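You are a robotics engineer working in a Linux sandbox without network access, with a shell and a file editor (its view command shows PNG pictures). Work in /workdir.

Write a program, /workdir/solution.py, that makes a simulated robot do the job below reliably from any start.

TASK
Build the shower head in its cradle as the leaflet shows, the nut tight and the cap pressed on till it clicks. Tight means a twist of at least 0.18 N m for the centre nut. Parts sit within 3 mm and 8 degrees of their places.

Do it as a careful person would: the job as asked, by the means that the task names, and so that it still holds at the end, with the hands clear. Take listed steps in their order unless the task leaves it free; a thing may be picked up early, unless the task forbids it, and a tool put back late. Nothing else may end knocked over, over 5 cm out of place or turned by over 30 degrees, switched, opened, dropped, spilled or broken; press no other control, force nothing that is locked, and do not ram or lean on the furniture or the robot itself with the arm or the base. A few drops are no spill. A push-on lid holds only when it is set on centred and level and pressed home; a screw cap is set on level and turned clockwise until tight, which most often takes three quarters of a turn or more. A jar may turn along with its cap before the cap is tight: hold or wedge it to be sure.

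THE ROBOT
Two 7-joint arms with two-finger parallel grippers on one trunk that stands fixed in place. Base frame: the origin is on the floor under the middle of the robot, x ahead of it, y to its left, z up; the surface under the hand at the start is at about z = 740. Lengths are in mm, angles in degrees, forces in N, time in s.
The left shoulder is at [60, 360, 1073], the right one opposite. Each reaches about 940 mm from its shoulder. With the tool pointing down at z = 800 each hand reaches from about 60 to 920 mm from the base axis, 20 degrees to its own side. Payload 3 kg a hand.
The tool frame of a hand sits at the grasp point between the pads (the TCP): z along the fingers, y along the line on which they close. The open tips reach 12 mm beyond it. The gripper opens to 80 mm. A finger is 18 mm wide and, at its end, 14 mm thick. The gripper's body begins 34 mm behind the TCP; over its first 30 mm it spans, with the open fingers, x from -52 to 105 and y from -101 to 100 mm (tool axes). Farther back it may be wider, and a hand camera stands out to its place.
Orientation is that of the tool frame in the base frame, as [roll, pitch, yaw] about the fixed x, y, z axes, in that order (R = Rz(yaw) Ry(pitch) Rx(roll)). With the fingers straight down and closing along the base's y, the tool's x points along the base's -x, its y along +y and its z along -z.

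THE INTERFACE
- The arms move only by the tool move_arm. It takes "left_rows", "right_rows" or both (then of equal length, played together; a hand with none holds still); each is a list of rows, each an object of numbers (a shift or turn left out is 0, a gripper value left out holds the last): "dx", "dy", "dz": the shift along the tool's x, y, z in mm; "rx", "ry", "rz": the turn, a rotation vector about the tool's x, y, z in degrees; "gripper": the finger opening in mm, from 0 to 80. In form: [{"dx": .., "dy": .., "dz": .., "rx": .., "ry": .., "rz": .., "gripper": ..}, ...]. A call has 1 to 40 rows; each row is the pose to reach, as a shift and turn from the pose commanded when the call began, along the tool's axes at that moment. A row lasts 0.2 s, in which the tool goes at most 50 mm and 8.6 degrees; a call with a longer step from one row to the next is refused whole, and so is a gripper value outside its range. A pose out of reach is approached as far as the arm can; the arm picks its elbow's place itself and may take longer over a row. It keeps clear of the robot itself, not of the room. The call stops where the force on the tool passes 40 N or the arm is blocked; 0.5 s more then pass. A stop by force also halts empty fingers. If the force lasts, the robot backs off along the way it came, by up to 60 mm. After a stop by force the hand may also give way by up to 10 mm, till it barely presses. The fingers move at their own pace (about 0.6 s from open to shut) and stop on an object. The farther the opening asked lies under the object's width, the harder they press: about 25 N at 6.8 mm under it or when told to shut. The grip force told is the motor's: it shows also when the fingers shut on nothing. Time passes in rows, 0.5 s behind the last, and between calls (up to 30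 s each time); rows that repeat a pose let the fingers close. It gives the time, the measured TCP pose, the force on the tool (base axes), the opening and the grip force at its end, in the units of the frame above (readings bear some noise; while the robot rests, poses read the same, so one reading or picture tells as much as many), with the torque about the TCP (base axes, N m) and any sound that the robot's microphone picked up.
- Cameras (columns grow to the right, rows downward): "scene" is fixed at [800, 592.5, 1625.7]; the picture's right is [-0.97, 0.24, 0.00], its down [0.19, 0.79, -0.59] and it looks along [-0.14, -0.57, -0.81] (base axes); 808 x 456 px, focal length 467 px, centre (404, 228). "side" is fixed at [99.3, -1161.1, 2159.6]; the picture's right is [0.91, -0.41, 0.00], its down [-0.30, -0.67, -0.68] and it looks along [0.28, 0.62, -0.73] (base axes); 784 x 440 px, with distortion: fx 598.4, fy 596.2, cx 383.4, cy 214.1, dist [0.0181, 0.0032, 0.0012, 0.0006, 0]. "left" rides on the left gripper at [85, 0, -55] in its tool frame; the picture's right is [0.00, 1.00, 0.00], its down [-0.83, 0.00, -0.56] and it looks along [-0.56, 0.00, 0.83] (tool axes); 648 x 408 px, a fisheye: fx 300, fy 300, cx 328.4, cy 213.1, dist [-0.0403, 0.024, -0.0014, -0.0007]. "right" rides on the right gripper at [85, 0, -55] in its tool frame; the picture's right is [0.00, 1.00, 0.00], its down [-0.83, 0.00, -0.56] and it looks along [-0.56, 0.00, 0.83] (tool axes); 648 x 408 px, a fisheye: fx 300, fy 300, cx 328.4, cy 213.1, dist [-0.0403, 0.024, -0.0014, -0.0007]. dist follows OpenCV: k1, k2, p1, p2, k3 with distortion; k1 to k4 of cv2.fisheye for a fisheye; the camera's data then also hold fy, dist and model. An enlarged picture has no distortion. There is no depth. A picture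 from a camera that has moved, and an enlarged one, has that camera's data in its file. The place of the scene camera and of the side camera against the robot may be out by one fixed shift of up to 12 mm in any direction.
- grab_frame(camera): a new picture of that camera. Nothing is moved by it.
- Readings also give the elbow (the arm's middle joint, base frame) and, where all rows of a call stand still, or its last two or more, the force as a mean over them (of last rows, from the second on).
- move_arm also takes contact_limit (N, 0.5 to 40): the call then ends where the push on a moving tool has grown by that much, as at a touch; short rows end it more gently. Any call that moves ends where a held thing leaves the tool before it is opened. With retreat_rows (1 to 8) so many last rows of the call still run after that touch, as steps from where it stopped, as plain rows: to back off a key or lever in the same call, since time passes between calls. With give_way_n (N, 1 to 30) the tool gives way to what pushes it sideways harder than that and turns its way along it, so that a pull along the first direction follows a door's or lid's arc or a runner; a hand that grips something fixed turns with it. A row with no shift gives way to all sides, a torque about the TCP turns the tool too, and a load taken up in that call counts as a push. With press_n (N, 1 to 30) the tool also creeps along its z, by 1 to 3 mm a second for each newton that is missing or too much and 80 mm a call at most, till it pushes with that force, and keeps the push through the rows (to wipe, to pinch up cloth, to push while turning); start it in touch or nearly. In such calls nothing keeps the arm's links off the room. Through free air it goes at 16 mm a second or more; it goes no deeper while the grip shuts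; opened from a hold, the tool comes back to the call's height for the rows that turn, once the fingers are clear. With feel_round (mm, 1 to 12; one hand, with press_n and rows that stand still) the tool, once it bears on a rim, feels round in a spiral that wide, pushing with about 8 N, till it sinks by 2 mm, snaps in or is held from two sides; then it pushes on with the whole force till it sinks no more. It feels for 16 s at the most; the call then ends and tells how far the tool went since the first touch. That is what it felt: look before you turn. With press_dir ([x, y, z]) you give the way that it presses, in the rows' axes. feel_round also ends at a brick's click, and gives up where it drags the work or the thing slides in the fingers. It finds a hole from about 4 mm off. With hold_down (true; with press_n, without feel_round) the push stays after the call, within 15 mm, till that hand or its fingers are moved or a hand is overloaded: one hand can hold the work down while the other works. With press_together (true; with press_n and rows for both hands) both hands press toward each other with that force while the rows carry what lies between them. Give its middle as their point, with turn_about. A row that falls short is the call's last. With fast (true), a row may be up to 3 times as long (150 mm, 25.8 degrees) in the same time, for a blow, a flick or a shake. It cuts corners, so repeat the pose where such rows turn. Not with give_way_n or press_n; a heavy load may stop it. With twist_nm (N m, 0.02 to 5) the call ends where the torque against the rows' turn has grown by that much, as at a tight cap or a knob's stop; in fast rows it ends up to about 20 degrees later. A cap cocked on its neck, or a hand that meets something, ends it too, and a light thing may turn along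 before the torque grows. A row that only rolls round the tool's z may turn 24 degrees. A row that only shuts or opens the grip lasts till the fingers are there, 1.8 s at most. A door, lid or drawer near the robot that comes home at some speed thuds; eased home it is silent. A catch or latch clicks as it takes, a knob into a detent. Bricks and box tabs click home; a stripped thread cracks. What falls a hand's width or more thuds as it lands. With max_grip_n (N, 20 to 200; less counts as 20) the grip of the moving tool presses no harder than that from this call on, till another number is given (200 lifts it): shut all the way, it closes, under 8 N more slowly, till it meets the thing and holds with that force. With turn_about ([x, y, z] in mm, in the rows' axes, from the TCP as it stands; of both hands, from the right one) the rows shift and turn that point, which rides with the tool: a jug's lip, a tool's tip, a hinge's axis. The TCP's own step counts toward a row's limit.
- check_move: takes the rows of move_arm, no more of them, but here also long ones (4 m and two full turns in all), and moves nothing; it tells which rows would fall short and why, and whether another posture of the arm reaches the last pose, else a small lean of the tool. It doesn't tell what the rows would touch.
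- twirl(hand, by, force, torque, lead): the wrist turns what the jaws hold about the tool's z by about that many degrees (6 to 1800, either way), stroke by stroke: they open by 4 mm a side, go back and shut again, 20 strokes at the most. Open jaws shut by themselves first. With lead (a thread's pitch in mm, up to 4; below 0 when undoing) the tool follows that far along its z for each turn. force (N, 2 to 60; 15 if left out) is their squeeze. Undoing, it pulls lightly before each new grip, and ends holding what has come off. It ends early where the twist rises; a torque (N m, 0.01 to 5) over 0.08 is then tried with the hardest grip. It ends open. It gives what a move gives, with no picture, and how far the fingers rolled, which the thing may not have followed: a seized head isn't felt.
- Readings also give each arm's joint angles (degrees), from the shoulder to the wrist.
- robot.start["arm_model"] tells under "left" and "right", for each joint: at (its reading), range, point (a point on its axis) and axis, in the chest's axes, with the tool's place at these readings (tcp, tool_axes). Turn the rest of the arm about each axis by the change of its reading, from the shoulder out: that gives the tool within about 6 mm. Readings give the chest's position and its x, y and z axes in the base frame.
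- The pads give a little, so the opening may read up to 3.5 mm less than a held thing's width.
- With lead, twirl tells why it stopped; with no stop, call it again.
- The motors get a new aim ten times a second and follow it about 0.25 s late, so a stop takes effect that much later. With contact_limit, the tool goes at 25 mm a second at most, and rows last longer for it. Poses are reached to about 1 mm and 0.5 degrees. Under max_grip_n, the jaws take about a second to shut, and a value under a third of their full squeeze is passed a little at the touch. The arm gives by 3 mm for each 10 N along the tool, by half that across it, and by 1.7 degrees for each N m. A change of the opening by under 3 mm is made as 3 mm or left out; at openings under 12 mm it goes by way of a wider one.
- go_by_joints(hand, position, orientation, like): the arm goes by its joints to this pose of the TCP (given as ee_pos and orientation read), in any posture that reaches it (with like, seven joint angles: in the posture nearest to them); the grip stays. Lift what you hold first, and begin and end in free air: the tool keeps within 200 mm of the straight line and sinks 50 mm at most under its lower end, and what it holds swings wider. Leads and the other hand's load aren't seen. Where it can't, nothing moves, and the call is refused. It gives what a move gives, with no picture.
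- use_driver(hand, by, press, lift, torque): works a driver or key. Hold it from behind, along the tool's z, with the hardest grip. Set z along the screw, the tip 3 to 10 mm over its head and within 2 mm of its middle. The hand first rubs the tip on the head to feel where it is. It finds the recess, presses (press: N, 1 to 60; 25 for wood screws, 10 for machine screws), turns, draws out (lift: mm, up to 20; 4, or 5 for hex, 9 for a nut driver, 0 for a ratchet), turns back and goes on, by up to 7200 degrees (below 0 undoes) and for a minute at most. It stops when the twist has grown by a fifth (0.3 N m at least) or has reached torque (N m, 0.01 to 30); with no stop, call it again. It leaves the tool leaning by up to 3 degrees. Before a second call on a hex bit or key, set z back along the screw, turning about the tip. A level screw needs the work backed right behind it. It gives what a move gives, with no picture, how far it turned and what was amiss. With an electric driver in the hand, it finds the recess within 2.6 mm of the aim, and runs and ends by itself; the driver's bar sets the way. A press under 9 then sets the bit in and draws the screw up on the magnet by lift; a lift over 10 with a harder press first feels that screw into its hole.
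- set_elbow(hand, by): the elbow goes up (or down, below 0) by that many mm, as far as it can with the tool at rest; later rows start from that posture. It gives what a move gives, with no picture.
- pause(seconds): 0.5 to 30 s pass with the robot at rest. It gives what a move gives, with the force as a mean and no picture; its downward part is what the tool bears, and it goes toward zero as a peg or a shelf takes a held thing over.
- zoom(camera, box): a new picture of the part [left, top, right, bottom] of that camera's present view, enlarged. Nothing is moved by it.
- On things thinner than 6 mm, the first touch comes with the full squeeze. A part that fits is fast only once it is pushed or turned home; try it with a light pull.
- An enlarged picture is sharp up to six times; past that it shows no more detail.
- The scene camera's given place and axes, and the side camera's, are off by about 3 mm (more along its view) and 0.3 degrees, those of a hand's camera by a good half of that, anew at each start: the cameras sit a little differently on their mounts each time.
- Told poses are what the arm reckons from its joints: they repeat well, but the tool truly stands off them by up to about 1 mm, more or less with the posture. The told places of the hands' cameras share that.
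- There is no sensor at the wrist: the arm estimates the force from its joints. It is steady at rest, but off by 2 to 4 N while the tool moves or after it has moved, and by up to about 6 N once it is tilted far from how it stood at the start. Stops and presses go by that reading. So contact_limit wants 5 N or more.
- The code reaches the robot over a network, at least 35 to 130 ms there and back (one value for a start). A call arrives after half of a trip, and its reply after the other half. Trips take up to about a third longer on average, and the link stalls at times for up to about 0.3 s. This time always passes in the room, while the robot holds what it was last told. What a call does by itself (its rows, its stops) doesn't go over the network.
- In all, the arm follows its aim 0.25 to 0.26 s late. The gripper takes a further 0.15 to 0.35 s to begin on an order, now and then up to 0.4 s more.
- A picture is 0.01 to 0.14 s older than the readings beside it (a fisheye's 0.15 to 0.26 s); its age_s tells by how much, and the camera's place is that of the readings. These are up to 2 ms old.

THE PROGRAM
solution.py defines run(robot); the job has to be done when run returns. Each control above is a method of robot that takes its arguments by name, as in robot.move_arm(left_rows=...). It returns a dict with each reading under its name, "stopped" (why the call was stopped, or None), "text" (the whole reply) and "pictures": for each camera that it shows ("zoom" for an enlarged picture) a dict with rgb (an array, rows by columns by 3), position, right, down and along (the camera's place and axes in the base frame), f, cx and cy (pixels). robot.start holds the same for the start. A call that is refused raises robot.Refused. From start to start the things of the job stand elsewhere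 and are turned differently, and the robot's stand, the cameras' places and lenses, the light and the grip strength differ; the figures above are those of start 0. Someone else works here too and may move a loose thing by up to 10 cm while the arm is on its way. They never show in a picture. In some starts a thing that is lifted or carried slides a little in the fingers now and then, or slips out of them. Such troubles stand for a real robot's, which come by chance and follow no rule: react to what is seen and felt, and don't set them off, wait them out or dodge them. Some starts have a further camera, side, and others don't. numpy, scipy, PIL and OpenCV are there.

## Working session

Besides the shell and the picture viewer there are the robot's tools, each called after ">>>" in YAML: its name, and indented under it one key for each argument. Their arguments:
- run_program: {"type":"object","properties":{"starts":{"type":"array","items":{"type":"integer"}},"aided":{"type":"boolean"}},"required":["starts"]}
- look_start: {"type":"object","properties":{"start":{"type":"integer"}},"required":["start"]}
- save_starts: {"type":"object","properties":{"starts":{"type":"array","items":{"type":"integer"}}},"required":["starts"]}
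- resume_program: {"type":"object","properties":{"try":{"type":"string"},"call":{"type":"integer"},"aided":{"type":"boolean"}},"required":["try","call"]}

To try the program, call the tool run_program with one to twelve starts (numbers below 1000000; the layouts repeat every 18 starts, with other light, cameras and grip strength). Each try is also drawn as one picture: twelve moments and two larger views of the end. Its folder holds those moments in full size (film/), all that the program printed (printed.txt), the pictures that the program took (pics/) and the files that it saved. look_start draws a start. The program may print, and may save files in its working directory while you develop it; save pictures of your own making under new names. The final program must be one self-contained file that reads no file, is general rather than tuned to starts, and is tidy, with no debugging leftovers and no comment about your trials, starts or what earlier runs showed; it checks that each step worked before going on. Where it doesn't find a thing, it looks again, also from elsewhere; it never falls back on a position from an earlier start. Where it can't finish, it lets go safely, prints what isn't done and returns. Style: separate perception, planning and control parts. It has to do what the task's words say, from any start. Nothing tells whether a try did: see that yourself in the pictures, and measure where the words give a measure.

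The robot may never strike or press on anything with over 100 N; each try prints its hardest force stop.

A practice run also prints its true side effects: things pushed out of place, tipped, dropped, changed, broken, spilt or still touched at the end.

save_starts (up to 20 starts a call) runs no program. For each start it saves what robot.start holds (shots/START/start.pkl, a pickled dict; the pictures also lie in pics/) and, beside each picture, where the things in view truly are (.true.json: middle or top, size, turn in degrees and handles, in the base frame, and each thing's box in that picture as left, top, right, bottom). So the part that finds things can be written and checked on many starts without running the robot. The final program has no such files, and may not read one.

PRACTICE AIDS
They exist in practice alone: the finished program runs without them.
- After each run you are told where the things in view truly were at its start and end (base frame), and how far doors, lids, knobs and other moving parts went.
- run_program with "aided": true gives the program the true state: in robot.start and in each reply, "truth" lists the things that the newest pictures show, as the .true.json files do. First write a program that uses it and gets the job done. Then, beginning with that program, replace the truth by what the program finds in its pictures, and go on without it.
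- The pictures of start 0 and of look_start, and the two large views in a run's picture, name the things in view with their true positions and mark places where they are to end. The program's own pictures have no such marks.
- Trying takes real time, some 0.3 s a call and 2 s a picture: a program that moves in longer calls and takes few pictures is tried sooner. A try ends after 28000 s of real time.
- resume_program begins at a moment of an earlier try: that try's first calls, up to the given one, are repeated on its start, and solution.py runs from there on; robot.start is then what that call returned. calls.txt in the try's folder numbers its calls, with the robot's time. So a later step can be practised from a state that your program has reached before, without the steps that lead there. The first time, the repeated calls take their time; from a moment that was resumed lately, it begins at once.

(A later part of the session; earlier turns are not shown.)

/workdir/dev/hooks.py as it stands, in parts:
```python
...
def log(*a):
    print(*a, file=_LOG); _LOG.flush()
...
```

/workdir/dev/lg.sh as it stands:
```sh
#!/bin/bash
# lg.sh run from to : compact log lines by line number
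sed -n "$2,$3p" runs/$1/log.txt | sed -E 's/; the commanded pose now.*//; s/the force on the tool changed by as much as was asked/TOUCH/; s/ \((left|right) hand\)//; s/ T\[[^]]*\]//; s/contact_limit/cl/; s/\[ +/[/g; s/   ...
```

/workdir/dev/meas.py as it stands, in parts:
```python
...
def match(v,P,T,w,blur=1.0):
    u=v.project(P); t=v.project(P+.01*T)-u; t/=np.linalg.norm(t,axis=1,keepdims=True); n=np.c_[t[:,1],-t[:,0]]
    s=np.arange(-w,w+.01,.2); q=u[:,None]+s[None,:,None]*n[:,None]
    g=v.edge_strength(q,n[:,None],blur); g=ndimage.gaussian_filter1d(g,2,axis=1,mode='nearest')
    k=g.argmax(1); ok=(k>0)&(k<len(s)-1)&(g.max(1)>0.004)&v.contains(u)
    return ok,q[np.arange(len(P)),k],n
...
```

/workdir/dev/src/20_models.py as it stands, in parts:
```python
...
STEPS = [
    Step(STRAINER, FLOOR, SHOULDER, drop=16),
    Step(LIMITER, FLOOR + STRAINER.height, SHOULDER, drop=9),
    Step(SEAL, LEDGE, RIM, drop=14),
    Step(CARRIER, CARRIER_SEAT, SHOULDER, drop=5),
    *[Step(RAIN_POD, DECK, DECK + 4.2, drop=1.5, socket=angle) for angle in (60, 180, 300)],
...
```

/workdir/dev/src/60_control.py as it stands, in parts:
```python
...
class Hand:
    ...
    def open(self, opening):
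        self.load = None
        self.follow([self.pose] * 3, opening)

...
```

```bash
cd /workdir && n=$(grep -n "^DROP" runs/029_start212/log.txt | head -1 | cut -d: -f1); dev/lg.sh 029_start212 $n $((n+75)) 170 | grep -v "^#.*n=[0-9]* g=80.0" | cut -c1-170; echo; grep -n "REFUSED" -B8 runs/029_start215/log.txt | cut -c1-230 | head -40
```

```text
DROP flow limiter d=53 [597.85 87.16 858.19]
 TRUE #90 flow limiter [599.0, 88.0, 793.0] yaw -63.0 tilt 0
#90 t=150.5 L n=3 g=45.0 -> [598.8, 88.4, 871.9] [-179.8, -0.2, 106.1] F[0.2, -1.8, -3.2] w=45.3 gf=0.0 J[-17,36,46,114,-36,46,-24] 
!! TROUBLE in insert: TEST DROP flow limiter
>> clear_hands [call 90]
>> let_go [call 90]
#91 t=151.4 L n=2 g= -> [598.7, 88.8, 900.4] [-179.8, -0.2, 106.1] F[-0.3, -0.8, -2.3] w=45.3 gf=0.0 J[-19,32,49,114,-33,49,-26] 
#92 t=154.6 L n=13 g= -> [400.7, 400.5, 1020.2] [-179.6, 0.4, 179.9] F[0.5, -0.7, -0.7] w=45.3 gf=0.0 J[-43,-41,36,158,27,60,-29] 
#93 t=156.5 L go_by_joints n= g= {'position': [400.7, 400.5, 1020.2], 'orientation': [-179.6, 0.4, 179.9], 'like': [-0.0, -40.8, 0.0, 157.9, 0.0, 59.7, -0.0]} -> [401.0, 
>> inspect flow limiter [call 93]
 fit38 #95 housing [649.89 100.23 740.16] tilt 0.0 yaw 0.0 sup 0.92 n 409 (moved [0.34 0.3 -0.11])
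 fit39 #96 flow limiter [650.15 99.62 798.77] tilt 0.6 yaw 0.0 sup 0.13 n 111 (moved [0.26 -0.61 0.49])
 fit40 #96 flow limiter [649.89 100.23 798.27] tilt 0.0 yaw 0.0 sup 0.00 n 0 (moved [0. 0. 0.])
>> retrieve Model(name='flow limiter', tint='green', profile=[(6.5, 0), (12.5, 0), (12.5, 8.5), (6.5, 8.5)], edges=[(6.5, 8.5), (12.5, 8.1), (12.5, 0.3), (6.5, 0)], walls
>> find_stray Model(name='flow limiter', tint='green', profile=[(6.5, 0), (12.5, 0), (12.5, 8.5), (6.5, 8.5)], edges=[(6.5, 8.5), (12.5, 8.1), (12.5, 0.3), (6.5, 0)], wal
 fit41 #102 flow limiter [600.23 90.71 787.1 ] tilt 12.5 yaw 174.5 sup 0.96 n 117 (moved [0.69 1.11 -3.4 ])
 fit42 #102 flow limiter [598.87 87.8 788.18] tilt 0.6 yaw 175.1 sup 0.95 n 152 (moved [-1.36 -2.91 1.08])
 fit43 #102 flow limiter [598.14 88.39 788.6 ] tilt 1.1 yaw 175.1 sup 0.91 n 150 (moved [-0.73 0.6 0.42])
 fit44 #102 flow limiter [599.16 88.91 788.57] tilt 0.7 yaw 175.1 sup 0.86 n 156 (moved [1.02 0.52 -0.02])
 fit45 #102 flow limiter [598.81 87.96 788.6 ] tilt 0.3 yaw 175.1 sup 0.95 n 153 (moved [0.66 -0.43 0. ])
 fit46 #102 flow limiter [598.12 88.42 788.6 ] tilt 1.0 yaw 175.1 sup 0.91 n 150 (moved [-0.02 0.02 -0. ])
 fit47 #102 flow limiter [599.25 89.1 795.71] tilt 168.1 yaw 150.2 sup 0.97 n 122 (moved [0.15 0.28 -3.43])
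 fit48 #102 flow limiter [598.79 87.79 796.67] tilt 179.6 yaw 150.2 sup 0.94 n 153 (moved [-0.46 -1.32 0.95])
 fit49 #102 flow limiter [598. 88.4 797.04] tilt 179.0 yaw 150.2 sup 0.94 n 140 (moved [-0.79 0.62 0.37])
 fit50 #102 flow limiter [599.1 88.97 797.01] tilt 179.4 yaw 150.3 sup 0.86 n 155 (moved [1.1 0.57 -0.02])
 fit51 #102 flow limiter [598.76 87.95 797.04] tilt 179.8 yaw 150.2 sup 0.94 n 152 (moved [0.77 -0.45 0. ])
 fit52 #102 flow limiter [597.99 88.41 797.03] tilt 179.0 yaw 150.2 sup 0.91 n 150 (moved [-0. 0. -0.])
<< find_stray flow limiter@[598.14 88.4 788.54] tilt 1.0 yaw 150.2
>> take grasp(rain pod@[646. -22. 740.27] tilt 0.0 yaw 0.0 L yaw -78 lean -0 open 34 cost 12.6) [call 102]
#103 t=186.9 L n=16 g=33.6 -> [645.8, -21.4, 823.3] [179.9, -0.1, 101.9] F[-0.5, -1.0, -1.6] w=33.7 gf=0.1 J[20,46,15,90,-15,47,-36] 
 fit53 #104 rain pod [647.97 -19.7 741.71] tilt 0.1 yaw -0.0 sup 0.86 n 127 (moved [1.97 2.3 1.43])
#105 t=188.3 L n=3 g= -> [648.2, -19.4, 793.8] [179.9, -0.1, 101.9] F[-0.1, -1.0, -2.1] w=33.7 gf=0.1 J[21,49,14,89,-16,44,-36] 
#106 t=190.7 L n=9 g= {'cl': 7.0} -> [648.0, -19.0, 765.2] [-179.6, 0.0, 101.9] F[-0.3, -0.5, -1.8] w=33.7 gf=0.0 J[21,52,14,87,-16,43,-36] 
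#107 t=192.2 L n=2 g=0.0 {'max_grip_n': 30.0} -> [648.0, -19.0, 765.1] [-179.6, 0.0, 102.4] F[-0.3, -0.7, -1.3] w=22.0 gf=30.1 J[21,52,14,87,-16,43,-36] 
#108 t=192.9 L n=1 g= -> [648.0, -19.0, 765.1] [-179.6, 0.0, 102.4] F[-0.3, -0.7, -1.4] w=22.0 gf=29.6 J[21,52,14,87,-16,43,-36] 
 TRUE #109 rain pod [648.0, -21.0, 765.0] yaw 115.0 tilt 0
#109 t=194.1 L n=3 g= -> [647.7, -19.2, 780.0] [-179.5, -0.1, 102.4] F[0.8, 0.1, -0.5] w=22.0 gf=29.8 J[21,51,14,88,-16,44,-36] 
<< take grasp(rain pod@[647.97 -19.7 741.71] tilt 0.1 yaw -0.0 L yaw -78 lean -0 open 34 cost 12.6)
>> put_aside [call 109]
 TRUE #110 rain pod [505.0, 404.0, 777.0] yaw 154.0 tilt 0
#110 t=202.0 L n=36 g= -> [503.7, 405.2, 791.8] [-179.4, 0.1, 141.6] F[0.3, 0.7, -0.7] w=22.0 gf=30.2 J[-12,18,5,146,-4,16,-42] 
>> measure_load [call 110]
 fit54 #111 rain pod [504.94 403.6 767.23] tilt 0.8 yaw 39.7 sup 0.89 n 100 (moved [1.15 -0.92 -1.08])
<< measure_load True
 load [-1.74 0.19 24.29] [0.37 -0.62 -0. ]
 TRUE #112 rain pod [501.0, 405.0, 770.0] yaw 154.0 tilt 0
#112 t=203.1 L n=2 g= -> [500.6, 405.4, 785.4] [-179.6, -0.4, 142.1] F[-0.3, 0.6, -0.7] w=22.0 gf=29.3 J[-11,19,4,146,-5,15,-40] 
 TRUE #113 rain pod [503.0, 405.0, 750.0] yaw 154.0 tilt 1
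#113 t=205.2 L n=8 g= {'cl': 7.0} -> [502.0, 405.6, 765.1] [-179.8, -0.7, 141.7] F[0.9, 0.1, 0.1] w=22.0 gf=29.9 J[-10,23,2,145,-6,13,-39] 
 TRUE #114 rain pod [502.0, 405.0, 750.0] yaw 154.0 tilt 0
#114 t=206.8 L n=3 g=33.6 -> [501.3, 405.4, 764.9] [-179.8, -0.7, 141.7] F[0.7, -0.1, -1.3] w=34.0 gf=0.1 J[-10,23,2,145,-6,12,-39] 
#115 t=207.9 L n=3 g= -> [501.3, 405.0, 794.4] [-179.8, -0.7, 141.7] F[0.3, -0.6, 0.6] w=34.0 gf=0.0 J[-10,18,4,147,-5,16,-40] 
>> survey [call 115]
#116 t=210.6 L n=10 g= -> [399.2, 400.2, 1021.2] [179.8, 0.0, -179.9] F[-0.5, -0.7, -0.7] w=34.0 gf=0.1 J[-15,-34,9,159,6,55,-11] 
#129 t=224.0 L n=8 g= -> [401.0, 399.0, 1021.1] [179.8, 0.0, -179.9] F[0.2, -1.5, -0.4] w=80.0 gf=0.0 J[-10,-34,3,159,2,55,-8] 
#142 t=237.1 R n=11 g= -> [400.5, -400.3, 1020.7] [179.8, 0.1, -180.0] F[0.8, 0.3, 0.2] w=80.0 gf=0.0 J[-23,-35,16,159,12,56,-16] 
>> update [call 142]
 fit55 #142 seal [583.64 294.15 747.12] tilt 0.9 yaw 0.0 sup 0.81 n 338 (moved [-0.36 0.15 1.84])
 fit56 #142 seal [584.16 294.67 746.87] tilt 1.8 yaw 0.0 sup 0.83 n 362 (moved [0.16 0.67 1.6 ])
 fit57 #142 pod carrier [762.68 294.08 749.75] tilt 1.0 yaw -0.4 sup 0.84 n 825 (moved [-1.32 0.08 4.48])

363-   fit108 #225 flow limiter [771.31  22.77 749.29] tilt 179.8 yaw 2.1 sup 0.00 n 0 (moved [0. 0. 0.])
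364-   fit109 #225 flow limiter [770.67  23.   749.24] tilt 180.0 yaw 2.1 sup 0.91 n 148 (moved [-0.64  0.24 -0.05])
365-   fit110 #225 flow limiter [771.32  22.77 749.29] tilt 179.8 yaw 2.1 sup 0.86 n 153 (moved [0. 0. 0.])
366->> gather   [call 225]
367->> choose flow limiter  [call 225]
368-<< choose grasp(flow limiter@[770.    22.   740.38] tilt 0.0 yaw 0.0 L yaw 66 lean -17 open 35 cost 23.2)
369->> take grasp(flow limiter@[770.    22.   740.38] tilt 0.0 yaw 0.0 L yaw 66 lean -17 open 35 cost 23.2)   [call 225]
370-#226 t=446.1 L  n=22 g=35.0  -> [772.6, 26.3, 843.1] [179.7, -11.8, 91.5] F[-2.3, 1.7, 0.1] T[-0.24, -0.26, -0.27] w=34.9 gf=0.1 J[19,80,37,26,-47,86,-53] left hand out of reach, approached as far as the arm can: row 11 (row 1
371:#227 move_arm REFUSED row 1 steps farther than a row can; nothing moved
--
422-#264 t=511.7 L  n=2 g=0.0 {'max_grip_n': 30.0} -> [771.9, 25.7, 755.2] [-180.0, -17.1, -114.3] F[0.5, -0.4, 0.6] T[0.08, 0.17, 0.03] w=23.8 gf=26.5 J[25,75,-8,44,27,64,76] 
423-#265 t=512.4 L  n=1 g=  -> [771.9, 25.7, 755.2] [-180.0, -17.1, -114.3] F[0.4, -0.4, 0.5] T[0.09, 0.16, 0.03] w=23.8 gf=26.3 J[25,75,-8,44,27,64,76] 
424-   TRUE #266 flow limiter [771.0, 23.0, 759.0] yaw 60.0 tilt 0
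425-#266 t=513.6 L  n=3 g=  -> [772.0, 25.6, 770.2] [-180.0, -17.1, -114.3] F[-0.2, -0.3, 0.7] T[-0.01, 0.01, 0.04] w=23.8 gf=26.1 J[25,73,-8,47,27,64,76] 
426-<< take grasp(flow limiter@[770.74  22.8  740.39] tilt 0.0 yaw 0.0 L yaw 66 lean -17 open 35 cost 23.1)
427->> insert flow limiter  [call 266]
428-   TRUE #267 flow limiter [756.0, 11.0, 831.0] yaw 34.0 tilt 0
429-#267 t=516.2 L  n=25 g=  -> [758.2, 13.1, 842.2] [-179.7, -16.9, -141.0] F[-0.9, 0.4, 1.1] T[-0.09, 0.01, 0.0] w=23.8 gf=25.9 J[24,78,-5,25,20,86,59] left hand out of reach, approached as far as the arm can: row 9 (row 9: the 
430:#268 move_arm REFUSED row 1 steps farther than a row can; nothing moved
```

```bash
cd /workdir && sed -n '370,400p;429,450p' runs/029_start215/log.txt | grep -v "fit[0-9]" | cut -c1-900 | head -36; cat dev/src/30_fit.py | sed -n 60,190p
```

```text
#226 t=446.1 L  n=22 g=35.0  -> [772.6, 26.3, 843.1] [179.7, -11.8, 91.5] F[-2.3, 1.7, 0.1] T[-0.24, -0.26, -0.27] w=34.9 gf=0.1 J[19,80,37,26,-47,86,-53] left hand out of reach, approached as far as the arm can: row 11 (row 11: the arm is stretched; short by 2.0 mm and 8.0 degrees)
#227 move_arm REFUSED row 1 steps farther than a row can; nothing moved
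!! TROUBLE in take: a move was refused: row 1 steps farther than a row can; nothing moved
>> clear_hands   [call 227]
>> let_go   [call 227]
#228 t=447.5 L  n=4 g=  -> [772.5, 27.1, 899.1] [179.7, -11.7, 91.4] F[-1.1, -1.1, 0.2] T[-0.04, -0.21, -0.18] w=34.9 gf=0.0 J[18,74,35,28,-44,89,-54] 
#229 t=452.8 L  n=17 g=  -> [400.2, 398.7, 1018.8] [-180.0, 0.1, 179.8] F[-0.6, 1.1, 1.4] T[-0.25, -0.01, -0.02] w=34.9 gf=0.0 J[12,-35,-18,159,-13,56,3] 
>> inspect flow limiter  [call 229]
#230 t=460.6 L  n=33 g=80.0  -> [687.4, -37.6, 915.7] [-179.9, 0.1, 141.0] F[-0.2, -0.1, 0.8] T[-0.01, 0.07, -0.12] w=79.9 gf=0.2 J[34,44,-2,75,2,60,-8] 
>> survey   [call 232]
#233 t=464.9 L  n=16 g=  -> [400.1, 399.7, 1019.6] [-179.9, 0.0, -179.9] F[-0.7, 0.0, 1.4] T[-0.19, -0.16, -0.01] w=79.9 gf=0.1 J[12,-35,-19,159,-13,56,4] 
#234 t=466.2 L  n=4 g=80.0  -> [475.5, 490.4, 1040.0] [179.8, -17.8, -179.9] F[-0.1, -1.5, -0.5] T[-0.04, -0.01, -0.17] w=79.9 gf=0.1 J[12,-8,-26,129,-8,76,-10] 
#236 t=468.1 L  n=6 g=80.0  -> [645.7, 489.3, 1039.2] [179.8, -18.2, -179.9] F[-0.1, 0.2, 1.9] T[-0.06, 0.06, -0.04] w=79.9 gf=0.0 J[9,23,-24,91,5,85,-16] 
#238 t=470.3 L  n=4 g=80.0  -> [734.1, 470.3, 1039.2] [180.0, 0.0, -180.0] F[-1.2, -0.3, 0.8] T[-0.08, -0.1, 0.0] w=79.9 gf=0.0 J[8,27,-22,88,10,67,-15] 
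#240 t=472.6 L  n=8 g=80.0  -> [733.2, 199.5, 1041.2] [180.0, 0.0, -180.0] F[-1.4, -2.0, 0.3] T[0.14, -0.1, 0.12] w=79.9 gf=0.0 J[26,28,-16,85,8,68,9] 
#242 t=474.0 L  n=4 g=80.0  -> [645.2, 200.9, 1039.2] [-179.7, -18.0, 179.5] F[0.5, 0.6, 2.5] T[-0.05, 0.09, 0.01] w=79.9 gf=0.1 J[26,23,-15,90,9,86,9] 
#244 t=475.8 L  n=6 g=80.0  -> [475.0, 199.8, 1039.5] [179.8, -17.9, -179.8] F[0.5, -0.4, 1.3] T[0.14, 0.07, -0.05] w=79.9 gf=0.1 J[31,-6,-12,128,5,75,18] 
#246 t=478.1 L  n=8 g=  -> [399.8, 399.7, 1019.3] [-179.7, 0.0, -179.8] F[-0.6, -0.3, 0.0] T[0.03, 0.02, -0.11] w=79.9 gf=0.0 J[16,-36,-24,159,-16,56,6] 
#247 t=479.6 R  n=4 g=80.0  -> [476.3, -351.3, 1041.6] [-179.8, -18.0, 179.5] F[-1.2, 1.0, 0.2] T[0.0, -0.19, -0.01] w=79.9 gf=0.0 J[-46,-14,45,132,9,77,-7] 
#249 t=481.4 R  n=6 g=80.0  -> [645.0, -349.5, 1040.0] [-180.0, -18.2, 179.9] F[-1.3, 0.8, 0.2] T[-0.05, -0.24, -0.06] w=79.9 gf=0.0 J[-38,26,47,94,-16,86,13] 
#251 t=482.9 R  n=4 g=80.0  -> [734.3, -329.3, 1041.0] [179.8, -0.2, -179.6] F[-0.6, 0.3, 1.3] T[-0.01, -0.08, -0.04] w=79.9 gf=0.0 J[-33,31,44,89,-22,69,15] 
#253 t=485.1 R  n=8 g=80.0  -> [735.7, -60.3, 1041.1] [180.0, 0.3, 179.8] F[-0.9, -0.3, 2.9] T[0.12, -0.11, -0.12] w=79.9 gf=0.1 J[-2,45,42,67,-29,78,37] 
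#255 t=486.5 R  n=4 g=80.0  -> [645.8, -60.0, 1041.1] [-179.8, -17.7, 179.7] F[-1.5, 0.3, 0.5] T[0.0, -0.15, 0.04] w=79.9 gf=0.0 J[-7,41,47,74,-19,91,38] 
#257 t=488.4 R  n=6 g=80.0  -> [475.0, -60.9, 1042.3] [179.8, -18.2, -179.7] F[-1.0, -1.1, 0.4] T[0.13, -0.11, 0.07] w=79.9 gf=0.0 J[-28,9,62,116,3,75,34] 
#259 t=491.2 R  n=11 g=  -> [399.9, -400.5, 1021.7] [180.0, 0.0, 179.9] F[-0.1, 0.5, 0.2] T[-0.04, -0.03, -0.06] w=79.9 gf=0.0 J[-35,-38,28,158,20,58,-23] 
>> update   [call 259]
#267 t=516.2 L  n=25 g=  -> [758.2, 13.1, 842.2] [-179.7, -16.9, -141.0] F[-0.9, 0.4, 1.1] T[-0.09, 0.01, 0.0] w=23.8 gf=25.9 J[24,78,-5,25,20,86,59] left hand out of reach, approached as far as the arm can: row 9 (row 9: the arm is stretched; short by 3.0 mm and 4.0 degrees)
#268 move_arm REFUSED row 1 steps farther than a row can; nothing moved
!! TROUBLE in insert: a move was refused: row 1 steps farther than a row can; nothing moved
>> clear_hands   [call 268]
>> let_go   [call 268]
>> put_aside   [call 268]
   TRUE #269 flow limiter [514.0, 229.0, 775.0] yaw -64.0 tilt 0
#269 t=521.8 L  n=24 g=  -> [515.6, 226.2, 786.2] [-179.9, -17.5, 120.8] F[-0.5, -0.9, 0.6] T[0.0, -0.18, 0.02] w=23.8 gf=25.5 J[32,26,-12,131,-9,38,-31] 
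>> measure_load   [call 269]
<< measure_load True

def visible_outline(view, thing, blockers):
    """The edge points and tangents of a thing that nothing hides, in its own frame."""
    points, tangents = thing.model.outline(apply(inverse(thing.pose), view.eye))
    places = apply(thing.pose, points)
    seen = view.contains(view.project(places), margin=6)
    rays = view.eye - places[seen]
    rays /= np.linalg.norm(rays, axis=1, keepdims=True)
    steps = np.concatenate([np.arange(0.8, 20, 0.8), np.arange(20, 170, 1.6)])
    steps = steps[steps < np.linalg.norm(view.eye - thing.middle) - 10]
    paths = places[seen, None] + steps[:, None] * rays[:, None]
    hidden = np.zeros(len(paths), bool)
    for blocker in [thing, *blockers]:
        hidden |= blocker.encloses(paths).any(axis=1)
    seen[seen] = ~hidden
    return points[seen], tangents[seen]


@dataclass
class Fit:
    pose: np.ndarray
    support: float      # share of the visible outline that lies on edges of the picture
    count: int          # number of visible outline points


class EdgeFit:
    """Finds the pose of a thing by laying its outline on the edges of a picture.

    `spread` is the doubt about the guess: shifts along and turns about `axes`.
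    """
    BLURS = np.array([1.0, 1.5, 2.3, 3.5, 5.5, 8.0])
    FAINT = 0.004       # weakest contrast that counts as an edge

    def __init__(self, view, thing, spread, blockers=(), axes=np.eye(3)):
        self.view, self.thing, self.blockers, self.axes = view, thing, blockers, axes
        self.spread = np.maximum(np.array(spread, float), 1e-3)
        self.scale = view.scale(thing.middle)

    def solve(self):
        change = np.zeros(6)
        for improve in (self._search, self._polish):
            moved = Thing(self.thing.model, self._poses(change[None])[0])
            self.points, self.tangents = visible_outline(self.view, moved, self.blockers)
            if len(self.points) < 15:
                return Fit(self.thing.pose, 0.0, 0)
            change = improve(change)
        tolerance = max(1.3, 0.22 * self.scale)
        offsets, strengths, _ = self._nearest_edges(change, 2.5 * tolerance)
        support = np.mean((np.abs(offsets) < tolerance) & (strengths > self.FAINT))
        return Fit(self._poses(change[None])[0], float(support), len(self.points))

    def _poses(self, changes):
        changes = changes * self.spread
        turns = turn(changes[:, 3:] @ self.axes.T)
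        middle, guess = self.thing.middle, self.thing.pose
        poses = np.tile(np.eye(4), (len(changes), 1, 1))
        poses[:, :3, :3] = turns @ guess[:3, :3]
        poses[:, :3, 3] = middle + changes[:, :3] @ self.axes.T + turns @ (guess[:3, 3] - middle)
        return poses

    def _pixels(self, changes, points):
        return self.view.project(apply_each(self._poses(changes), points))

    def _normals(self, change):
        along = (self._pixels(change[None], self.points + 0.05 * self.tangents)
                 - self._pixels(change[None], self.points))[0]
        along /= np.linalg.norm(along, axis=1, keepdims=True) + 1e-12
        return along[:, ::-1] * [1, -1]

    def _search(self, mean):
        """Cross-entropy search, from a blurred picture to a sharp one."""
        random = np.random.default_rng(0)
        covariance = np.eye(6)
        chosen = slice(None, None, max(1, len(self.points) // 220))
        for stage in range(14):
            changes = random.multivariate_normal(mean, covariance, 900 if stage == 0 else 260)
            changes[0] = mean
            pixels, normals = self._pixels(changes, self.points[chosen]), self._normals(mean)[chosen]
            scatter = np.sqrt(np.mean(np.sum((pixels - pixels[0]) * normals, axis=-1) ** 2))
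            if scatter < 0.6:
                break
            blur = self.BLURS[np.abs(self.BLURS - scatter / 3.5).argmin()]
            strength = self.view.edge_strength(pixels, normals, blur)
            scores = np.mean(strength / (strength + 0.02), axis=1) - 0.002 * np.sum(changes ** 2, axis=1)
            best = changes[np.argsort(-scores)[:24]]
            weights = np.log(25 / np.arange(1, 25))
            mean = np.average(best, axis=0, weights=weights)
            covariance = 0.8 * np.cov(best.T, aweights=weights) + 0.2 * covariance
        return mean

    def _nearest_edges(self, change, reach):
        pixels, normals = self._pixels(change[None], self.points)[0], self._normals(change)
        steps = np.linspace(-reach, reach, 2 * int(4 * reach) + 1)
        strength = self.view.edge_strength(pixels[:, None] + steps[:, None] * normals[:, None],
                                           normals[:, None], 1.0)
        strength = ndimage.gaussian_filter1d(strength, 1.5, axis=1, mode="nearest")
        peaks = np.zeros_like(strength)
        inner = strength[:, 1:-1]
        peaks[:, 1:-1] = inner * ((inner >= strength[:, :-2]) & (inner > strength[:, 2:]))
        best = np.argmax(peaks * np.exp(-2 * (steps / reach) ** 2), axis=1)
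        return steps[best], peaks[np.arange(len(best)), best], normals

    def _polish(self, change):
        """Gauss-Newton steps toward the nearest edges."""
        noise = max(0.7, 0.1 * self.scale)
        for reach in noise * np.array([5, 4, 3, 3, 3]):
            offsets, strengths, normals = self._nearest_edges(change, reach)
            pixels = self._pixels(np.vstack([change, change + 1e-3 * np.eye(6)]), self.points)
            slopes = np.sum((pixels[1:] - pixels[0]) * normals, axis=-1).T / 1e-3
            weights = strengths ** 2 / (strengths ** 2 + (2 * self.FAINT) ** 2)
            weights = weights / (noise ** 2 + offsets ** 2) * min(1.0, 40 / len(offsets))
            change = change + np.linalg.solve(slopes.T @ (weights[:, None] * slopes) + np.eye(6),
                                              slopes.T @ (weights * offsets) - change)
        return change


def best_fit(view, thing, spreads, blockers=(), axes=np.eye(3)):
    """Tries ever wider doubts about a guess until the outline fits well."""
    best = None
    for spread in spreads:
        fit = EdgeFit(view, thing, spread, blockers, axes).solve()
        if best is None or fit.support > best.support + 0.06:
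            best = fit
        if best.support > 0.8:
            break
    return best


def camera_frame(picture):
    axes = np.array([picture["right"], picture["down"], picture["along"]], float).T
    return pose(picture["position"], Rotation.from_matrix(axes).as_matrix())
```

```bash
cd /workdir && cp -r dev/src dev/old/src_029 && n=$(grep -n "^DROP trim cap" runs/029_start215/log.txt | head -1 | cut -d: -f1); sed -n "$n,\$p" runs/029_start215/log.txt | grep "^>>\|^!!\|^<<\|TRUE.*cap\|^DROP" | cut -c1-130 | head -40; n=$(grep -n "^DROP rain pod" runs/029_start215/log.txt | head -1 | cut -d: -f1); sed -n "$n,\$p" runs/029_start215/log.txt | grep "^>>\|^!!\|^<<\|TRUE.*rain\|^DROP" | cut -c1-130 | head -40; python3 - <<'E'
exec(open('/workdir/dev/src/10_base.py').read()+open('/workdir/dev/src/20_models.py').read())
for s in STEPS: print(s.model.name,len(s.model.surface))
E
```

```text
DROP trim cap d=96 [709.32  44.41 843.74]
   TRUE #1070 trim cap [712.0, 50.0, 748.0] yaw -45.0 tilt 180
!! TROUBLE in insert: TEST DROP trim cap
>> clear_hands   [call 1070]
>> let_go   [call 1070]
>> inspect trim cap  [call 1072]
>> retrieve Model(name='trim cap', tint='dark', profile=[(15.3, 0), (19, 0), (19, 14), (16.9, 16), (0, 16), (0, 13), (15.3, 13)], 
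>> find_stray Model(name='trim cap', tint='dark', profile=[(15.3, 0), (19, 0), (19, 14), (16.9, 16), (0, 16), (0, 13), (15.3, 13)]
>> survey   [call 1082]
>> update   [call 1110]
>> find_stray Model(name='trim cap', tint='dark', profile=[(15.3, 0), (19, 0), (19, 14), (16.9, 16), (0, 16), (0, 13), (15.3, 13)]
<< find_stray trim cap@[712.59  49.89 757.27] tilt 177.7 yaw 19.5
>> take grasp(trim cap@[712.59  49.89 757.27] tilt 177.7 yaw 19.5 L yaw 62 lean 20 open 48 cost 113.5)  [call 1116]
   TRUE #1124 trim cap [712.0, 50.0, 763.0] yaw -45.0 tilt 180
<< take grasp(trim cap@[711.98  49.25 758.3 ] tilt 177.8 yaw 19.5 L yaw 62 lean 20 open 48 cost 113.5)
>> put_aside   [call 1124]
   TRUE #1125 trim cap [539.0, 360.0, 785.0] yaw -148.0 tilt 150
>> measure_load   [call 1125]
<< measure_load True
   TRUE #1127 trim cap [541.0, 360.0, 774.0] yaw -149.0 tilt 148
   TRUE #1128 trim cap [540.0, 360.0, 756.0] yaw -149.0 tilt 148
   TRUE #1129 trim cap [537.0, 361.0, 748.0] yaw -154.0 tilt 180
>> survey   [call 1130]
>> update   [call 1157]
>> find_stray Model(name='trim cap', tint='dark', profile=[(15.3, 0), (19, 0), (19, 14), (16.9, 16), (0, 16), (0, 13), (15.3, 13)]
<< find_stray trim cap@[536.71 361.73 757.53] tilt 178.3 yaw 158.0
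>> take grasp(trim cap@[536.71 361.73 757.53] tilt 178.3 yaw 158.0 L yaw 8 lean -30 open 48 cost 74.5)  [call 1163]
!! TROUBLE in take: the trim cap isn't where it was seen
!! TROUBLE in retrieve: the trim cap isn't where it was seen
>> clear_hands   [call 1165]
>> let_go   [call 1165]
>> retrieve Model(name='trim cap', tint='dark', profile=[(15.3, 0), (19, 0), (19, 14), (16.9, 16), (0, 16), (0, 13), (15.3, 13)], 
>> find_stray Model(name='trim cap', tint='dark', profile=[(15.3, 0), (19, 0), (19, 14), (16.9, 16), (0, 16), (0, 13), (15.3, 13)]
>> survey   [call 1174]
>> update   [call 1202]
>> find_stray Model(name='trim cap', tint='dark', profile=[(15.3, 0), (19, 0), (19, 14), (16.9, 16), (0, 16), (0, 13), (15.3, 13)]
<< find_stray trim cap@[536.95 361.78 757.77] tilt 178.2 yaw 157.1
>> take grasp(trim cap@[536.95 361.78 757.77] tilt 178.2 yaw 157.1 L yaw -4 lean -30 open 48 cost 74.3)  [call 1208]
!! TROUBLE in take: the trim cap isn't where it was seen
!! TROUBLE in retrieve: the trim cap isn't where it was seen
DROP rain pod d=77 [ 646.68 -107.21  836.41]
   TRUE #523 rain pod [613.0, -141.0, 750.0] yaw -93.0 tilt 180
!! TROUBLE in insert: TEST DROP rain pod
>> clear_hands   [call 523]
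>> let_go   [call 523]
>> inspect rain pod180  [call 525]
<< inspect rain pod@[655.19 -52.98 813.7 ] tilt 21.1 yaw -1.8
>> is_seated rain pod@[655.19 -52.98 813.7 ] tilt 21.1 yaw -1.8 rain pod180  [call 528]
<< is_seated False
>> retrieve Model(name='rain pod', tint='blue', profile=[(0, 0), (14, 0), (14, 10), (11.8, 10), (11.8, 18), (10, 20), (0, 20)], ed
>> take grasp(rain pod@[655.19 -52.98 813.7 ] tilt 21.1 yaw -1.8 R yaw 60 lean -0 open 34 cost 6.6)  [call 528]
!! TROUBLE in take: the rain pod isn't where it was seen
!! TROUBLE in retrieve: the rain pod isn't where it was seen
>> clear_hands   [call 530]
>> let_go   [call 530]
>> retrieve Model(name='rain pod', tint='blue', profile=[(0, 0), (14, 0), (14, 10), (11.8, 10), (11.8, 18), (10, 20), (0, 20)], ed
>> find_stray Model(name='rain pod', tint='blue', profile=[(0, 0), (14, 0), (14, 10), (11.8, 10), (11.8, 18), (10, 20), (0, 20)], 
>> survey   [call 538]
>> update   [call 565]
>> find_stray Model(name='rain pod', tint='blue', profile=[(0, 0), (14, 0), (14, 10), (11.8, 10), (11.8, 18), (10, 20), (0, 20)], 
<< find_stray rain pod@[ 612.65 -141.08  760.46] tilt 179.3 yaw 15.4
>> take grasp(rain pod@[ 612.65 -141.08  760.46] tilt 179.3 yaw 15.4 R yaw 81 lean -25 open 38 cost 83.5)  [call 571]
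   TRUE #576 rain pod [612.0, -141.0, 750.0] yaw -93.0 tilt 179
   TRUE #578 rain pod [612.0, -141.0, 765.0] yaw -93.0 tilt 179
<< take grasp(rain pod@[ 611.83 -142.27  760.45] tilt 179.4 yaw 15.4 R yaw 81 lean -25 open 38 cost 83.5)
>> put_aside   [call 578]
   TRUE #579 rain pod [605.0, -349.0, 784.0] yaw -110.0 tilt 103
>> measure_load   [call 579]
<< measure_load True
   TRUE #581 rain pod [605.0, -349.0, 772.0] yaw -108.0 tilt 101
   TRUE #582 rain pod [606.0, -348.0, 754.0] yaw -106.0 tilt 101
   TRUE #583 rain pod [603.0, -348.0, 754.0] yaw -138.0 tilt 106
   TRUE #584 rain pod [605.0, -350.0, 754.0] yaw -96.0 tilt 106
>> survey   [call 584]
>> update   [call 611]
>> find_stray Model(name='rain pod', tint='blue', profile=[(0, 0), (14, 0), (14, 10), (11.8, 10), (11.8, 18), (10, 20), (0, 20)], 
>> find_stray Model(name='rain pod', tint='blue', profile=[(0, 0), (14, 0), (14, 10), (11.8, 10), (11.8, 18), (10, 20), (0, 20)], 
<< find_stray rain pod@[ 611.8  -343.81  758.1 ] tilt 107.8 yaw -30.1
>> take grasp(rain pod@[ 611.8  -343.81  758.1 ] tilt 107.8 yaw -30.1 R yaw 43 lean -80 open 38 cost 39.6)  [call 624]
   TRUE #629 rain pod [604.0, -349.0, 754.0] yaw -88.0 tilt 103
strainer 68
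flow limiter 42
seal 296
pod carrier 598
rain pod 82
rain pod 82
rain pod 82
mist pod 82
mist pod 82
mist pod 82
turbine 106
spray face 824
centre nut 62
trim cap 112
```

```bash
cd /workdir && sed -n 1,58p dev/src/30_fit.py; cat dev/src/40_detect.py
```

```text
# ---------------------------------------------------------------- perception

class View:
    """A picture with the pose and the lens of its camera."""

    def __init__(self, picture, frame):
        self.rgb = np.asarray(picture["rgb"])
        self.frame = frame
        self.eye = frame[:3, 3]
        self.focal = np.array([picture["f"], picture.get("fy", picture["f"])], float)
        self.centre = np.array([picture["cx"], picture["cy"]], float)
        self.model = picture.get("model")
        self.distortion = picture.get("dist")
        self.size = np.array(self.rgb.shape[1::-1])
        self._gradients = {}

    def project(self, points):
        local = (np.asarray(points, float) - self.eye) @ self.frame[:3, :3]
        depth = local[..., 2:]
        if self.model == "fisheye":
            radius = np.maximum(np.linalg.norm(local[..., :2], axis=-1, keepdims=True), 1e-9)
            angle = np.arctan2(radius, depth)
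            bent = angle * np.polyval([*self.distortion[3::-1], 1.0], angle ** 2)
            plane = local[..., :2] * bent / radius
        else:
            plane = local[..., :2] / np.maximum(depth, 1e-3)
        return plane * self.focal + self.centre

    def contains(self, pixels, margin=3):
        return np.all((pixels > margin) & (pixels < self.size - 1 - margin), axis=-1)

    def scale(self, point):
        """Pixels per mm at a point."""
        return self.focal[0] / max(np.linalg.norm(point - self.eye), 1.0)

    def edge_strength(self, pixels, normals, blur):
        """Contrast across the normals, less the contrast along the edge."""
        blur = round(blur, 1)
        if blur not in self._gradients:
            smooth = cv2.GaussianBlur(np.sqrt(self.rgb.astype(np.float32) / 255 + 0.02), (0, 0), blur)
            self._gradients[blur] = [cv2.Sobel(smooth, -1, *axis) * (blur / 8)
                                     for axis in ((1, 0), (0, 1))]
        gx, gy = (sample(image, pixels) for image in self._gradients[blur])
        nx, ny = normals[..., :1], normals[..., 1:]
        across = np.linalg.norm(gx * nx + gy * ny, axis=-1)
        along = np.linalg.norm(gx * ny - gy * nx, axis=-1)
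        return np.maximum(across - 1.5 * along, 0.0)


def sample(image, pixels):
    """Interpolated values of an image at an array of pixel places of any shape."""
    flat = np.asarray(pixels, np.float32).reshape(-1, 2)
    count, width = len(flat), 1024
    flat = np.pad(flat, ((0, -count % width + width), (0, 0))).reshape(-1, width, 2)
    values = cv2.remap(image, flat, None, cv2.INTER_LINEAR)
    return values.reshape(-1, *image.shape[2:])[:count].reshape(*pixels.shape[:-1], *image.shape[2:])


# Log brightness, redness and blueness against the table top: mean and spread.
TINTS = {
    "table": ((-0.10, 0.01, -0.01), (0.40, 0.055, 0.065)),
    "pale": ((0.50, 0.19, -0.23), (0.30, 0.06, 0.07)),
    "dark": ((-0.65, 0.16, -0.19), (0.25, 0.06, 0.07)),
    "green": ((-0.06, -0.44, -0.66), (0.35, 0.17, 0.17)),
    "blue": ((0.10, -0.34, 0.23), (0.35, 0.10, 0.08)),
    "red": ((-0.21, 0.95, -0.27), (0.35, 0.27, 0.12)),
    "brass": ((0.00, 0.35, -0.90), (0.45, 0.075, 0.20)),
    "orange": ((0.12, 0.65, -1.03), (0.35, 0.10, 0.18)),
    "wood": ((0.22, 0.39, -0.52), (0.30, 0.06, 0.08)),
}


def colour_features(rgb):
    red, green, blue = np.moveaxis(np.log(cv2.GaussianBlur(rgb.astype(np.float32), (0, 0), 0.8) + 6), -1, 0)
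    return np.stack([(red + green + blue) / 3, red - green, blue - green], axis=-1)


def table_colour(features, seed=None):
    """The commonest colour among the features, or the one nearest to the seed."""
    colour = np.median(features, axis=0) if seed is None else seed
    for _ in range(3):
        near = np.linalg.norm((features - colour)[:, 1:], axis=1) < 0.09
        if near.sum() > 200:
            colour = np.median(features[near], axis=0)
    return colour


def tint_shares(features):
    """How likely each tint is, for features that are taken against the table."""
    likelihoods = []
    for mean, spread in TINTS.values():
        distance = np.sum(((features - np.float32(mean)) / np.float32(spread)) ** 2, axis=-1)
        likelihoods.append((1 + distance / 8) ** -5.5 / np.prod(spread, dtype=np.float32))
    likelihoods = np.stack(likelihoods, axis=-1)
    return likelihoods / likelihoods.sum(axis=-1, keepdims=True)


def widened(mask, size):
    return ndimage.maximum_filter(mask, size)


def opened(mask, size):
    """The mask without what is narrower than `size` cells."""
    return widened(ndimage.minimum_filter(mask, size), size)


class TopView:
    """The tints of the work area as seen from above, put together from hand pictures."""
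    CELL = 2
    SIDE = 684      # how far to either side parts are looked for
    SHAPE = tuple(AREA_SIZE // CELL)
    PLACES = np.moveaxis(np.indices(SHAPE, float), 0, -1) * CELL + AREA_CORNER

    def __init__(self, views, table):
        self.views, self.table = views, table
        self._layers = {}
        self._shares, colours = [], []
        for view in views:
            features = colour_features(view.rgb)
            pixels, weights = self._footprint(view, 0)
            colours.append(table_colour(sample(features, pixels[weights > 0.1])))
            self._shares.append(tint_shares(features - colours[-1]).astype(np.float32))
        self.tint = np.median(colours, axis=0)      # of the table top

    def _footprint(self, view, height):
        points = np.dstack([self.PLACES, np.full(self.SHAPE, self.table + height)])
        local = (points - view.eye) @ view.frame[:3, :3]
        pixels = view.project(points)
        clear = (view.contains(pixels) & (local[..., 1] < 0.22 * local[..., 2])     # short of the fingers
                 & (np.hypot(local[..., 0], local[..., 1]) < 1.5 * local[..., 2]))  # within the lens
        steepness = (view.eye[2] - points[..., 2]) / np.linalg.norm(local, axis=-1)
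        return pixels, clear * steepness ** 10

    def layer(self, height):
        """The share of each tint, and the cells that were seen, for things of this height."""
        if height not in self._layers:
            total, weight = np.zeros((*self.SHAPE, len(TINTS)), np.float32), np.zeros(self.SHAPE, np.float32)
            for view, shares in zip(self.views, self._shares):
                pixels, weights = self._footprint(view, height)
                seen = weights > 0
                columns, rows = np.round(pixels[seen]).astype(int).T
                total[seen] += shares[rows, columns] * weights[seen, None]
                weight += weights
            shares = np.moveaxis(total / np.maximum(weight, 1e-9)[..., None], -1, 0)
            self._layers[height] = dict(zip(TINTS, shares)), weight > 0.01
        return self._layers[height]

    def ring_mean(self, values, seen, inner, outer):
        """For each cell, the mean of the values seen in a ring round it."""
        reach = math.ceil(outer / self.CELL)
        radii = self.CELL * np.hypot(*np.mgrid[-reach:reach + 1, -reach:reach + 1])
        kernel = np.float32((radii >= inner) & (radii <= outer))
        total, count = (cv2.filter2D(np.float32(image), -1, kernel / kernel.sum(), borderType=cv2.BORDER_CONSTANT)
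                        for image in (values * seen, seen))
        return total / np.maximum(count, 0.75)

    def peaks(self, scores, least, spacing):
        """Places of the best scores, the best first."""
        scores, found = cv2.GaussianBlur(scores, (0, 0), 0.8), []
        while scores.max() > least and len(found) < 6:
            place = self.PLACES[np.unravel_index(scores.argmax(), self.SHAPE)]
            found.append(place)
            scores[self.disc(place, spacing)] = 0
        return found

    def disc(self, place, radius):
        return np.sum((self.PLACES - place[:2]) ** 2, axis=-1) < radius ** 2

    def candidates(self, model, allowed=True):
        """Where the model's tint fills its shape and not its surroundings."""
        height = {HOUSING: RIM, SEAL: 14}.get(model, 12 if model.height > 14 else 7)
        shares, seen = self.layer(height)
        own, radius = shares[model.tint], model.radius
        if model is SEAL:
            scores = self.ring_mean(own, seen, 66, 74) - np.maximum(self.ring_mean(own, seen, 48, 58),
                                                                    self.ring_mean(own, seen, 82, 90))
        elif model.large:
            own = own + shares["dark"]
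            scores = self.ring_mean(own, seen, 0.8 * radius, radius - 2) - self.ring_mean(own, seen, radius + 2, radius + 12)
            scores = np.minimum(scores, self.ring_mean(own, seen, 12, 30))
        else:
            scores = (self.ring_mean(own, seen, model.bore, 0.9 * radius)
                      - self.ring_mean(own, seen, radius + 5, radius + 12))
        return self.peaks(scores * allowed, 0.3, 1.5 * radius)

    def hole_yaw(self, place):
        """The turn of the six holes or sockets of a disc."""
        shares, _ = self.layer(12)
        angles = np.radians(np.arange(0, 360, 3))
        circle = np.stack([np.cos(angles), np.sin(angles)], axis=1)
        cells = (place + np.multiply.outer(POD_CIRCLE + np.array([-3, 0, 3]), circle) - AREA_CORNER) / self.CELL
        pale = sample(np.ascontiguousarray(shares["pale"]), cells[..., ::-1]).mean(axis=0)
        return math.degrees(np.angle(np.sum(-pale * np.exp(6j * angles)))) / 6

    def confirm(self, model, place, blockers):
        """Fits a large thing's outline in the picture that shows it best."""
        height = 0 if model is HOUSING else 5
        guess = Thing(model, upright([*place, self.table + height], self.hole_yaw(place) if model.sixfold else 0))
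        rim = [guess.middle + model.radius * direction(angle) for angle in range(0, 360, 30)]

        def worth(view):
            pixels = view.project(rim)
            shown = np.mean(view.contains(pixels) & (pixels[:, 1] < view.centre[1] + 0.25 * view.focal[1]))
            return shown ** 2 * view.scale(guess.middle)

        spread = [5, 5, 6, 0.3, 0.3, 0] if model is HOUSING else [4, 4, 5, 4, 4, 3 * bool(model.sixfold)]
        return max((EdgeFit(view, guess, spread, blockers).solve()
                    for view in sorted(self.views, key=worth)[-2:]),
                   key=lambda fit: fit.support * min(fit.count, 250))

    def find_housing(self):
        fits = [self.confirm(HOUSING, place, []) for place in self.candidates(HOUSING)[:3]]
        best = max(fits, key=lambda fit: fit.support, default=None)
        return Thing(HOUSING, pose(best.pose[:3, 3])) if best and best.support > 0.6 else None

    def bulk(self, things):
        """The cells that are neither table nor these things: the leaflet, the floor, the unseen."""
        shares, seen = self.layer(7)
        other = ~seen | (shares["table"] < 0.5) | (np.abs(self.PLACES[..., 1]) > self.SIDE)
        for thing in things:
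            other &= ~self.disc(thing.middle, thing.model.radius * (1.5 if thing.model is HOUSING else 1.1))
        return opened(~opened(~other, 5), 33)

    def backdrop(self, things):
        """The cells from which on something tall, such as the leaflet, rises behind the table top."""
        bulk = self.bulk(things)
        foot = bulk & self.layer(7)[1] & np.maximum.accumulate(~bulk, axis=0)
        return np.maximum.accumulate(opened(foot, 5), axis=0)

    def find_parts(self, wanted, housing, missed=()):
        """The loose parts in view, for a list of the models that are still to be fitted.

        Places where a thing was `missed` before come last.
        """
        options = []
        for model in [model for model in (SEAL, CARRIER, FACE) if model in wanted]:
            for place in self.candidates(model, ~self.disc(housing.middle, 110))[:3]:
                fit = self.confirm(model, place, [housing])
                if fit.support > 0.55 and fit.count > 100:
                    options.append((fit.support, Thing(model, fit.pose)))
        things = []
        for _, thing in sorted(options, key=lambda option: -option[0]):
            if all(other.model is not thing.model and apart(other.pose, thing.pose) > 40 for other in things):
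                things.append(thing)
        known = [housing, *things]
        allowed = ~widened(self.bulk(known) | self.backdrop(known), 9)
        allowed &= ~self.disc(housing.middle, HOUSING.radius + 8)
        for thing in things:
            if thing.model is not SEAL:
                allowed &= ~self.disc(thing.middle, thing.model.radius - 10)
        for model in dict.fromkeys(wanted):
            if not model.large:
                found = [Thing(model, pose([*place, self.table])) for place in self.candidates(model, allowed)]
                found.sort(key=lambda thing: sum(other.model is model and apart(other.pose, thing.pose) < 15
                                                 for other in missed))
                things += found[:wanted.count(model)]
        return things

    def fixtures(self, things):
        """Heights over the table of what stands there besides these things."""
        shares, seen = self.layer(REST_HEIGHT)
        wood = seen & (shares["wood"] + shares["brass"] + shares["orange"] > 0.4)
        for thing in things:
            if thing.model is HOUSING or not thing.model.large:
                wood &= ~self.disc(thing.middle, thing.model.radius + 2)
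        backdrop = self.backdrop([thing for thing in things if thing.model.large])
        slope = np.minimum(LEAFLET_SLOPE * self.CELL * np.cumsum(backdrop, axis=0), LEAFLET_HEIGHT)
        return np.maximum(REST_HEIGHT * opened(wood, 3), widened(slope, 3))

    def room(self):
        """For each cell, how far the bare table top reaches round it."""
        shares, seen = self.layer(7)
        return self.CELL * ndimage.distance_transform_edt(seen & ~opened(shares["table"] < 0.5, 3))
```

```bash
cd /workdir && for f in runs/02[3-9]_*/log.txt; do awk -v f=$f '/^!! TROUBLE/{tr=1} /^>> take/{tr=0} /^>> inspect/{ins=1; name=$3" "$4; next} ins&&/^(>>|<<)/{ins=0} ins&&/fit[0-9]/{ print (tr?"EMPTY ":"ok    ") name " :: " $0}' $f; done | sed -E 's/ +fit[0-9]+ #[0-9]+//; s/\[[^]]*\] tilt/tilt/; s/\(moved.*//; s/[0-9]+ +::/ ::/' | awk '{k=$1" "$2" "$3; n=split($0,a," :: "); m=a[2]; split(m,b," tilt"); part=b[1]; for(i=1;i<=NF;i++) if($i=="sup") s=$(i+1); key=$1" "$2" | "part; c[key]++; if(!(key in lo)||s<lo[key])lo[key]=s; if(s>hi[key])hi[key]=s} END{for(k in c) print k, c[k], lo[k], hi[k]}' | sort | grep -v "| *housing" | column -t -s'|'
```

```text
bash: column: command not found
```

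```bash
cd /workdir && python3 - <<'E'
import glob,re,collections
R=collections.defaultdict(list)
for f in sorted(glob.glob('runs/02[3-9]_*/log.txt')):
    tr=False; ins=None
    for l in open(f):
        if l.startswith('!! TROUBLE'): tr=True
        if l.startswith('>> take'): tr=False
        if l.startswith('>> inspect'): ins=re.sub(r'\d+$','',l[11:].split('  [')[0]); fits=[]; continue
        if ins and l.startswith(('>>','<<')):
            R[ins,tr].append(fits); ins=None
        if ins:
            m=re.match(r'\s+fit\d+ #\d+ (.*?) \[.*tilt (\S+).*sup (\S+) n (\d+)',l)
            if m and m[1]==ins: fits.append((float(m[3]),int(m[4]),float(m[2])))
for k in sorted(R):
    if k[1]: print(k,[[f[0] for f in x] for x in R[k]])
    else:
        s=sorted(x[0][0] for x in R[k] if x); print(k,len(s),'first-fit lows',s[:4],'median',s[len(s)//2], 'second fits',sum(len(x)>1 for x in R[k]))
E
```

```text
('centre nut', False) 14 first-fit lows [0.85, 0.86, 0.86, 0.87] median 0.89 second fits 0
('centre nut', True) [[0.13, 0.48], [0.12, 0.46]]
('flow limiter', False) 22 first-fit lows [0.95, 0.96, 0.96, 0.96] median 0.96 second fits 0
('flow limiter', True) [[0.13, 0.0], [0.13, 0.0], [0.08, 0.29], [0.11, 0.31], [0.13, 0.27]]
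('mist pod', False) 43 first-fit lows [0.83, 0.83, 0.83, 0.83] median 0.86 second fits 0
('mist pod', True) [[0.51, 0.54], [0.52, 0.5], [0.23, 0.37]]
('pod carrier', False) 15 first-fit lows [0.91, 0.91, 0.92, 0.92] median 0.93 second fits 0
('pod carrier', True) [[0.18, 0.23], [0.97], [0.22, 0.23], [0.21, 0.25]]
('rain pod', False) 43 first-fit lows [0.79, 0.79, 0.8, 0.81] median 0.84 second fits 2
('rain pod', True) [[0.38, 0.53], [0.87], [0.35, 0.4], [0.41, 0.67]]
('seal', False) 20 first-fit lows [0.77, 0.77, 0.79, 0.81] median 0.87 second fits 3
('seal', True) [[0.42, 0.4], [0.43, 0.43], [0.49, 0.49], [0.47, 0.44], [0.43, 0.53]]
('spray face', False) 14 first-fit lows [0.79, 0.81, 0.84, 0.84] median 0.86 second fits 1
('spray face', True) [[0.34, 0.3]]
('strainer', False) 22 first-fit lows [0.86, 0.88, 0.88, 0.88] median 0.91 second fits 0
('strainer', True) [[0.18, 0.16], [0.07, 0.13], [0.03, 0.24], [0.05, 0.21], [0.05, 0.27], [0.07, 0.26]]
('trim cap', False) 12 first-fit lows [0.82, 0.82, 0.83, 0.84] median 0.85 second fits 0
('trim cap', True) [[0.32, 0.46], [0.28, 0.45]]
('turbine', False) 14 first-fit lows [0.72, 0.72, 0.74, 0.76] median 0.79 second fits 8
('turbine', True) [[0.24, 0.39]]
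```

```bash
cd /workdir && ls runs/029_start210/film | head -30; python3 -c "
from PIL import Image
im=Image.open('runs/029_start210/film.png'); print(im.size)"
```

```text
00_0s.png
01_49s.png
02_85s.png
03_175s.png
04_295s.png
05_464s.png
06_645s.png
07_893s.png
08_1111s.png
09_1371s.png
10_1602s.png
11_1908s.png
(1280, 1000)
```

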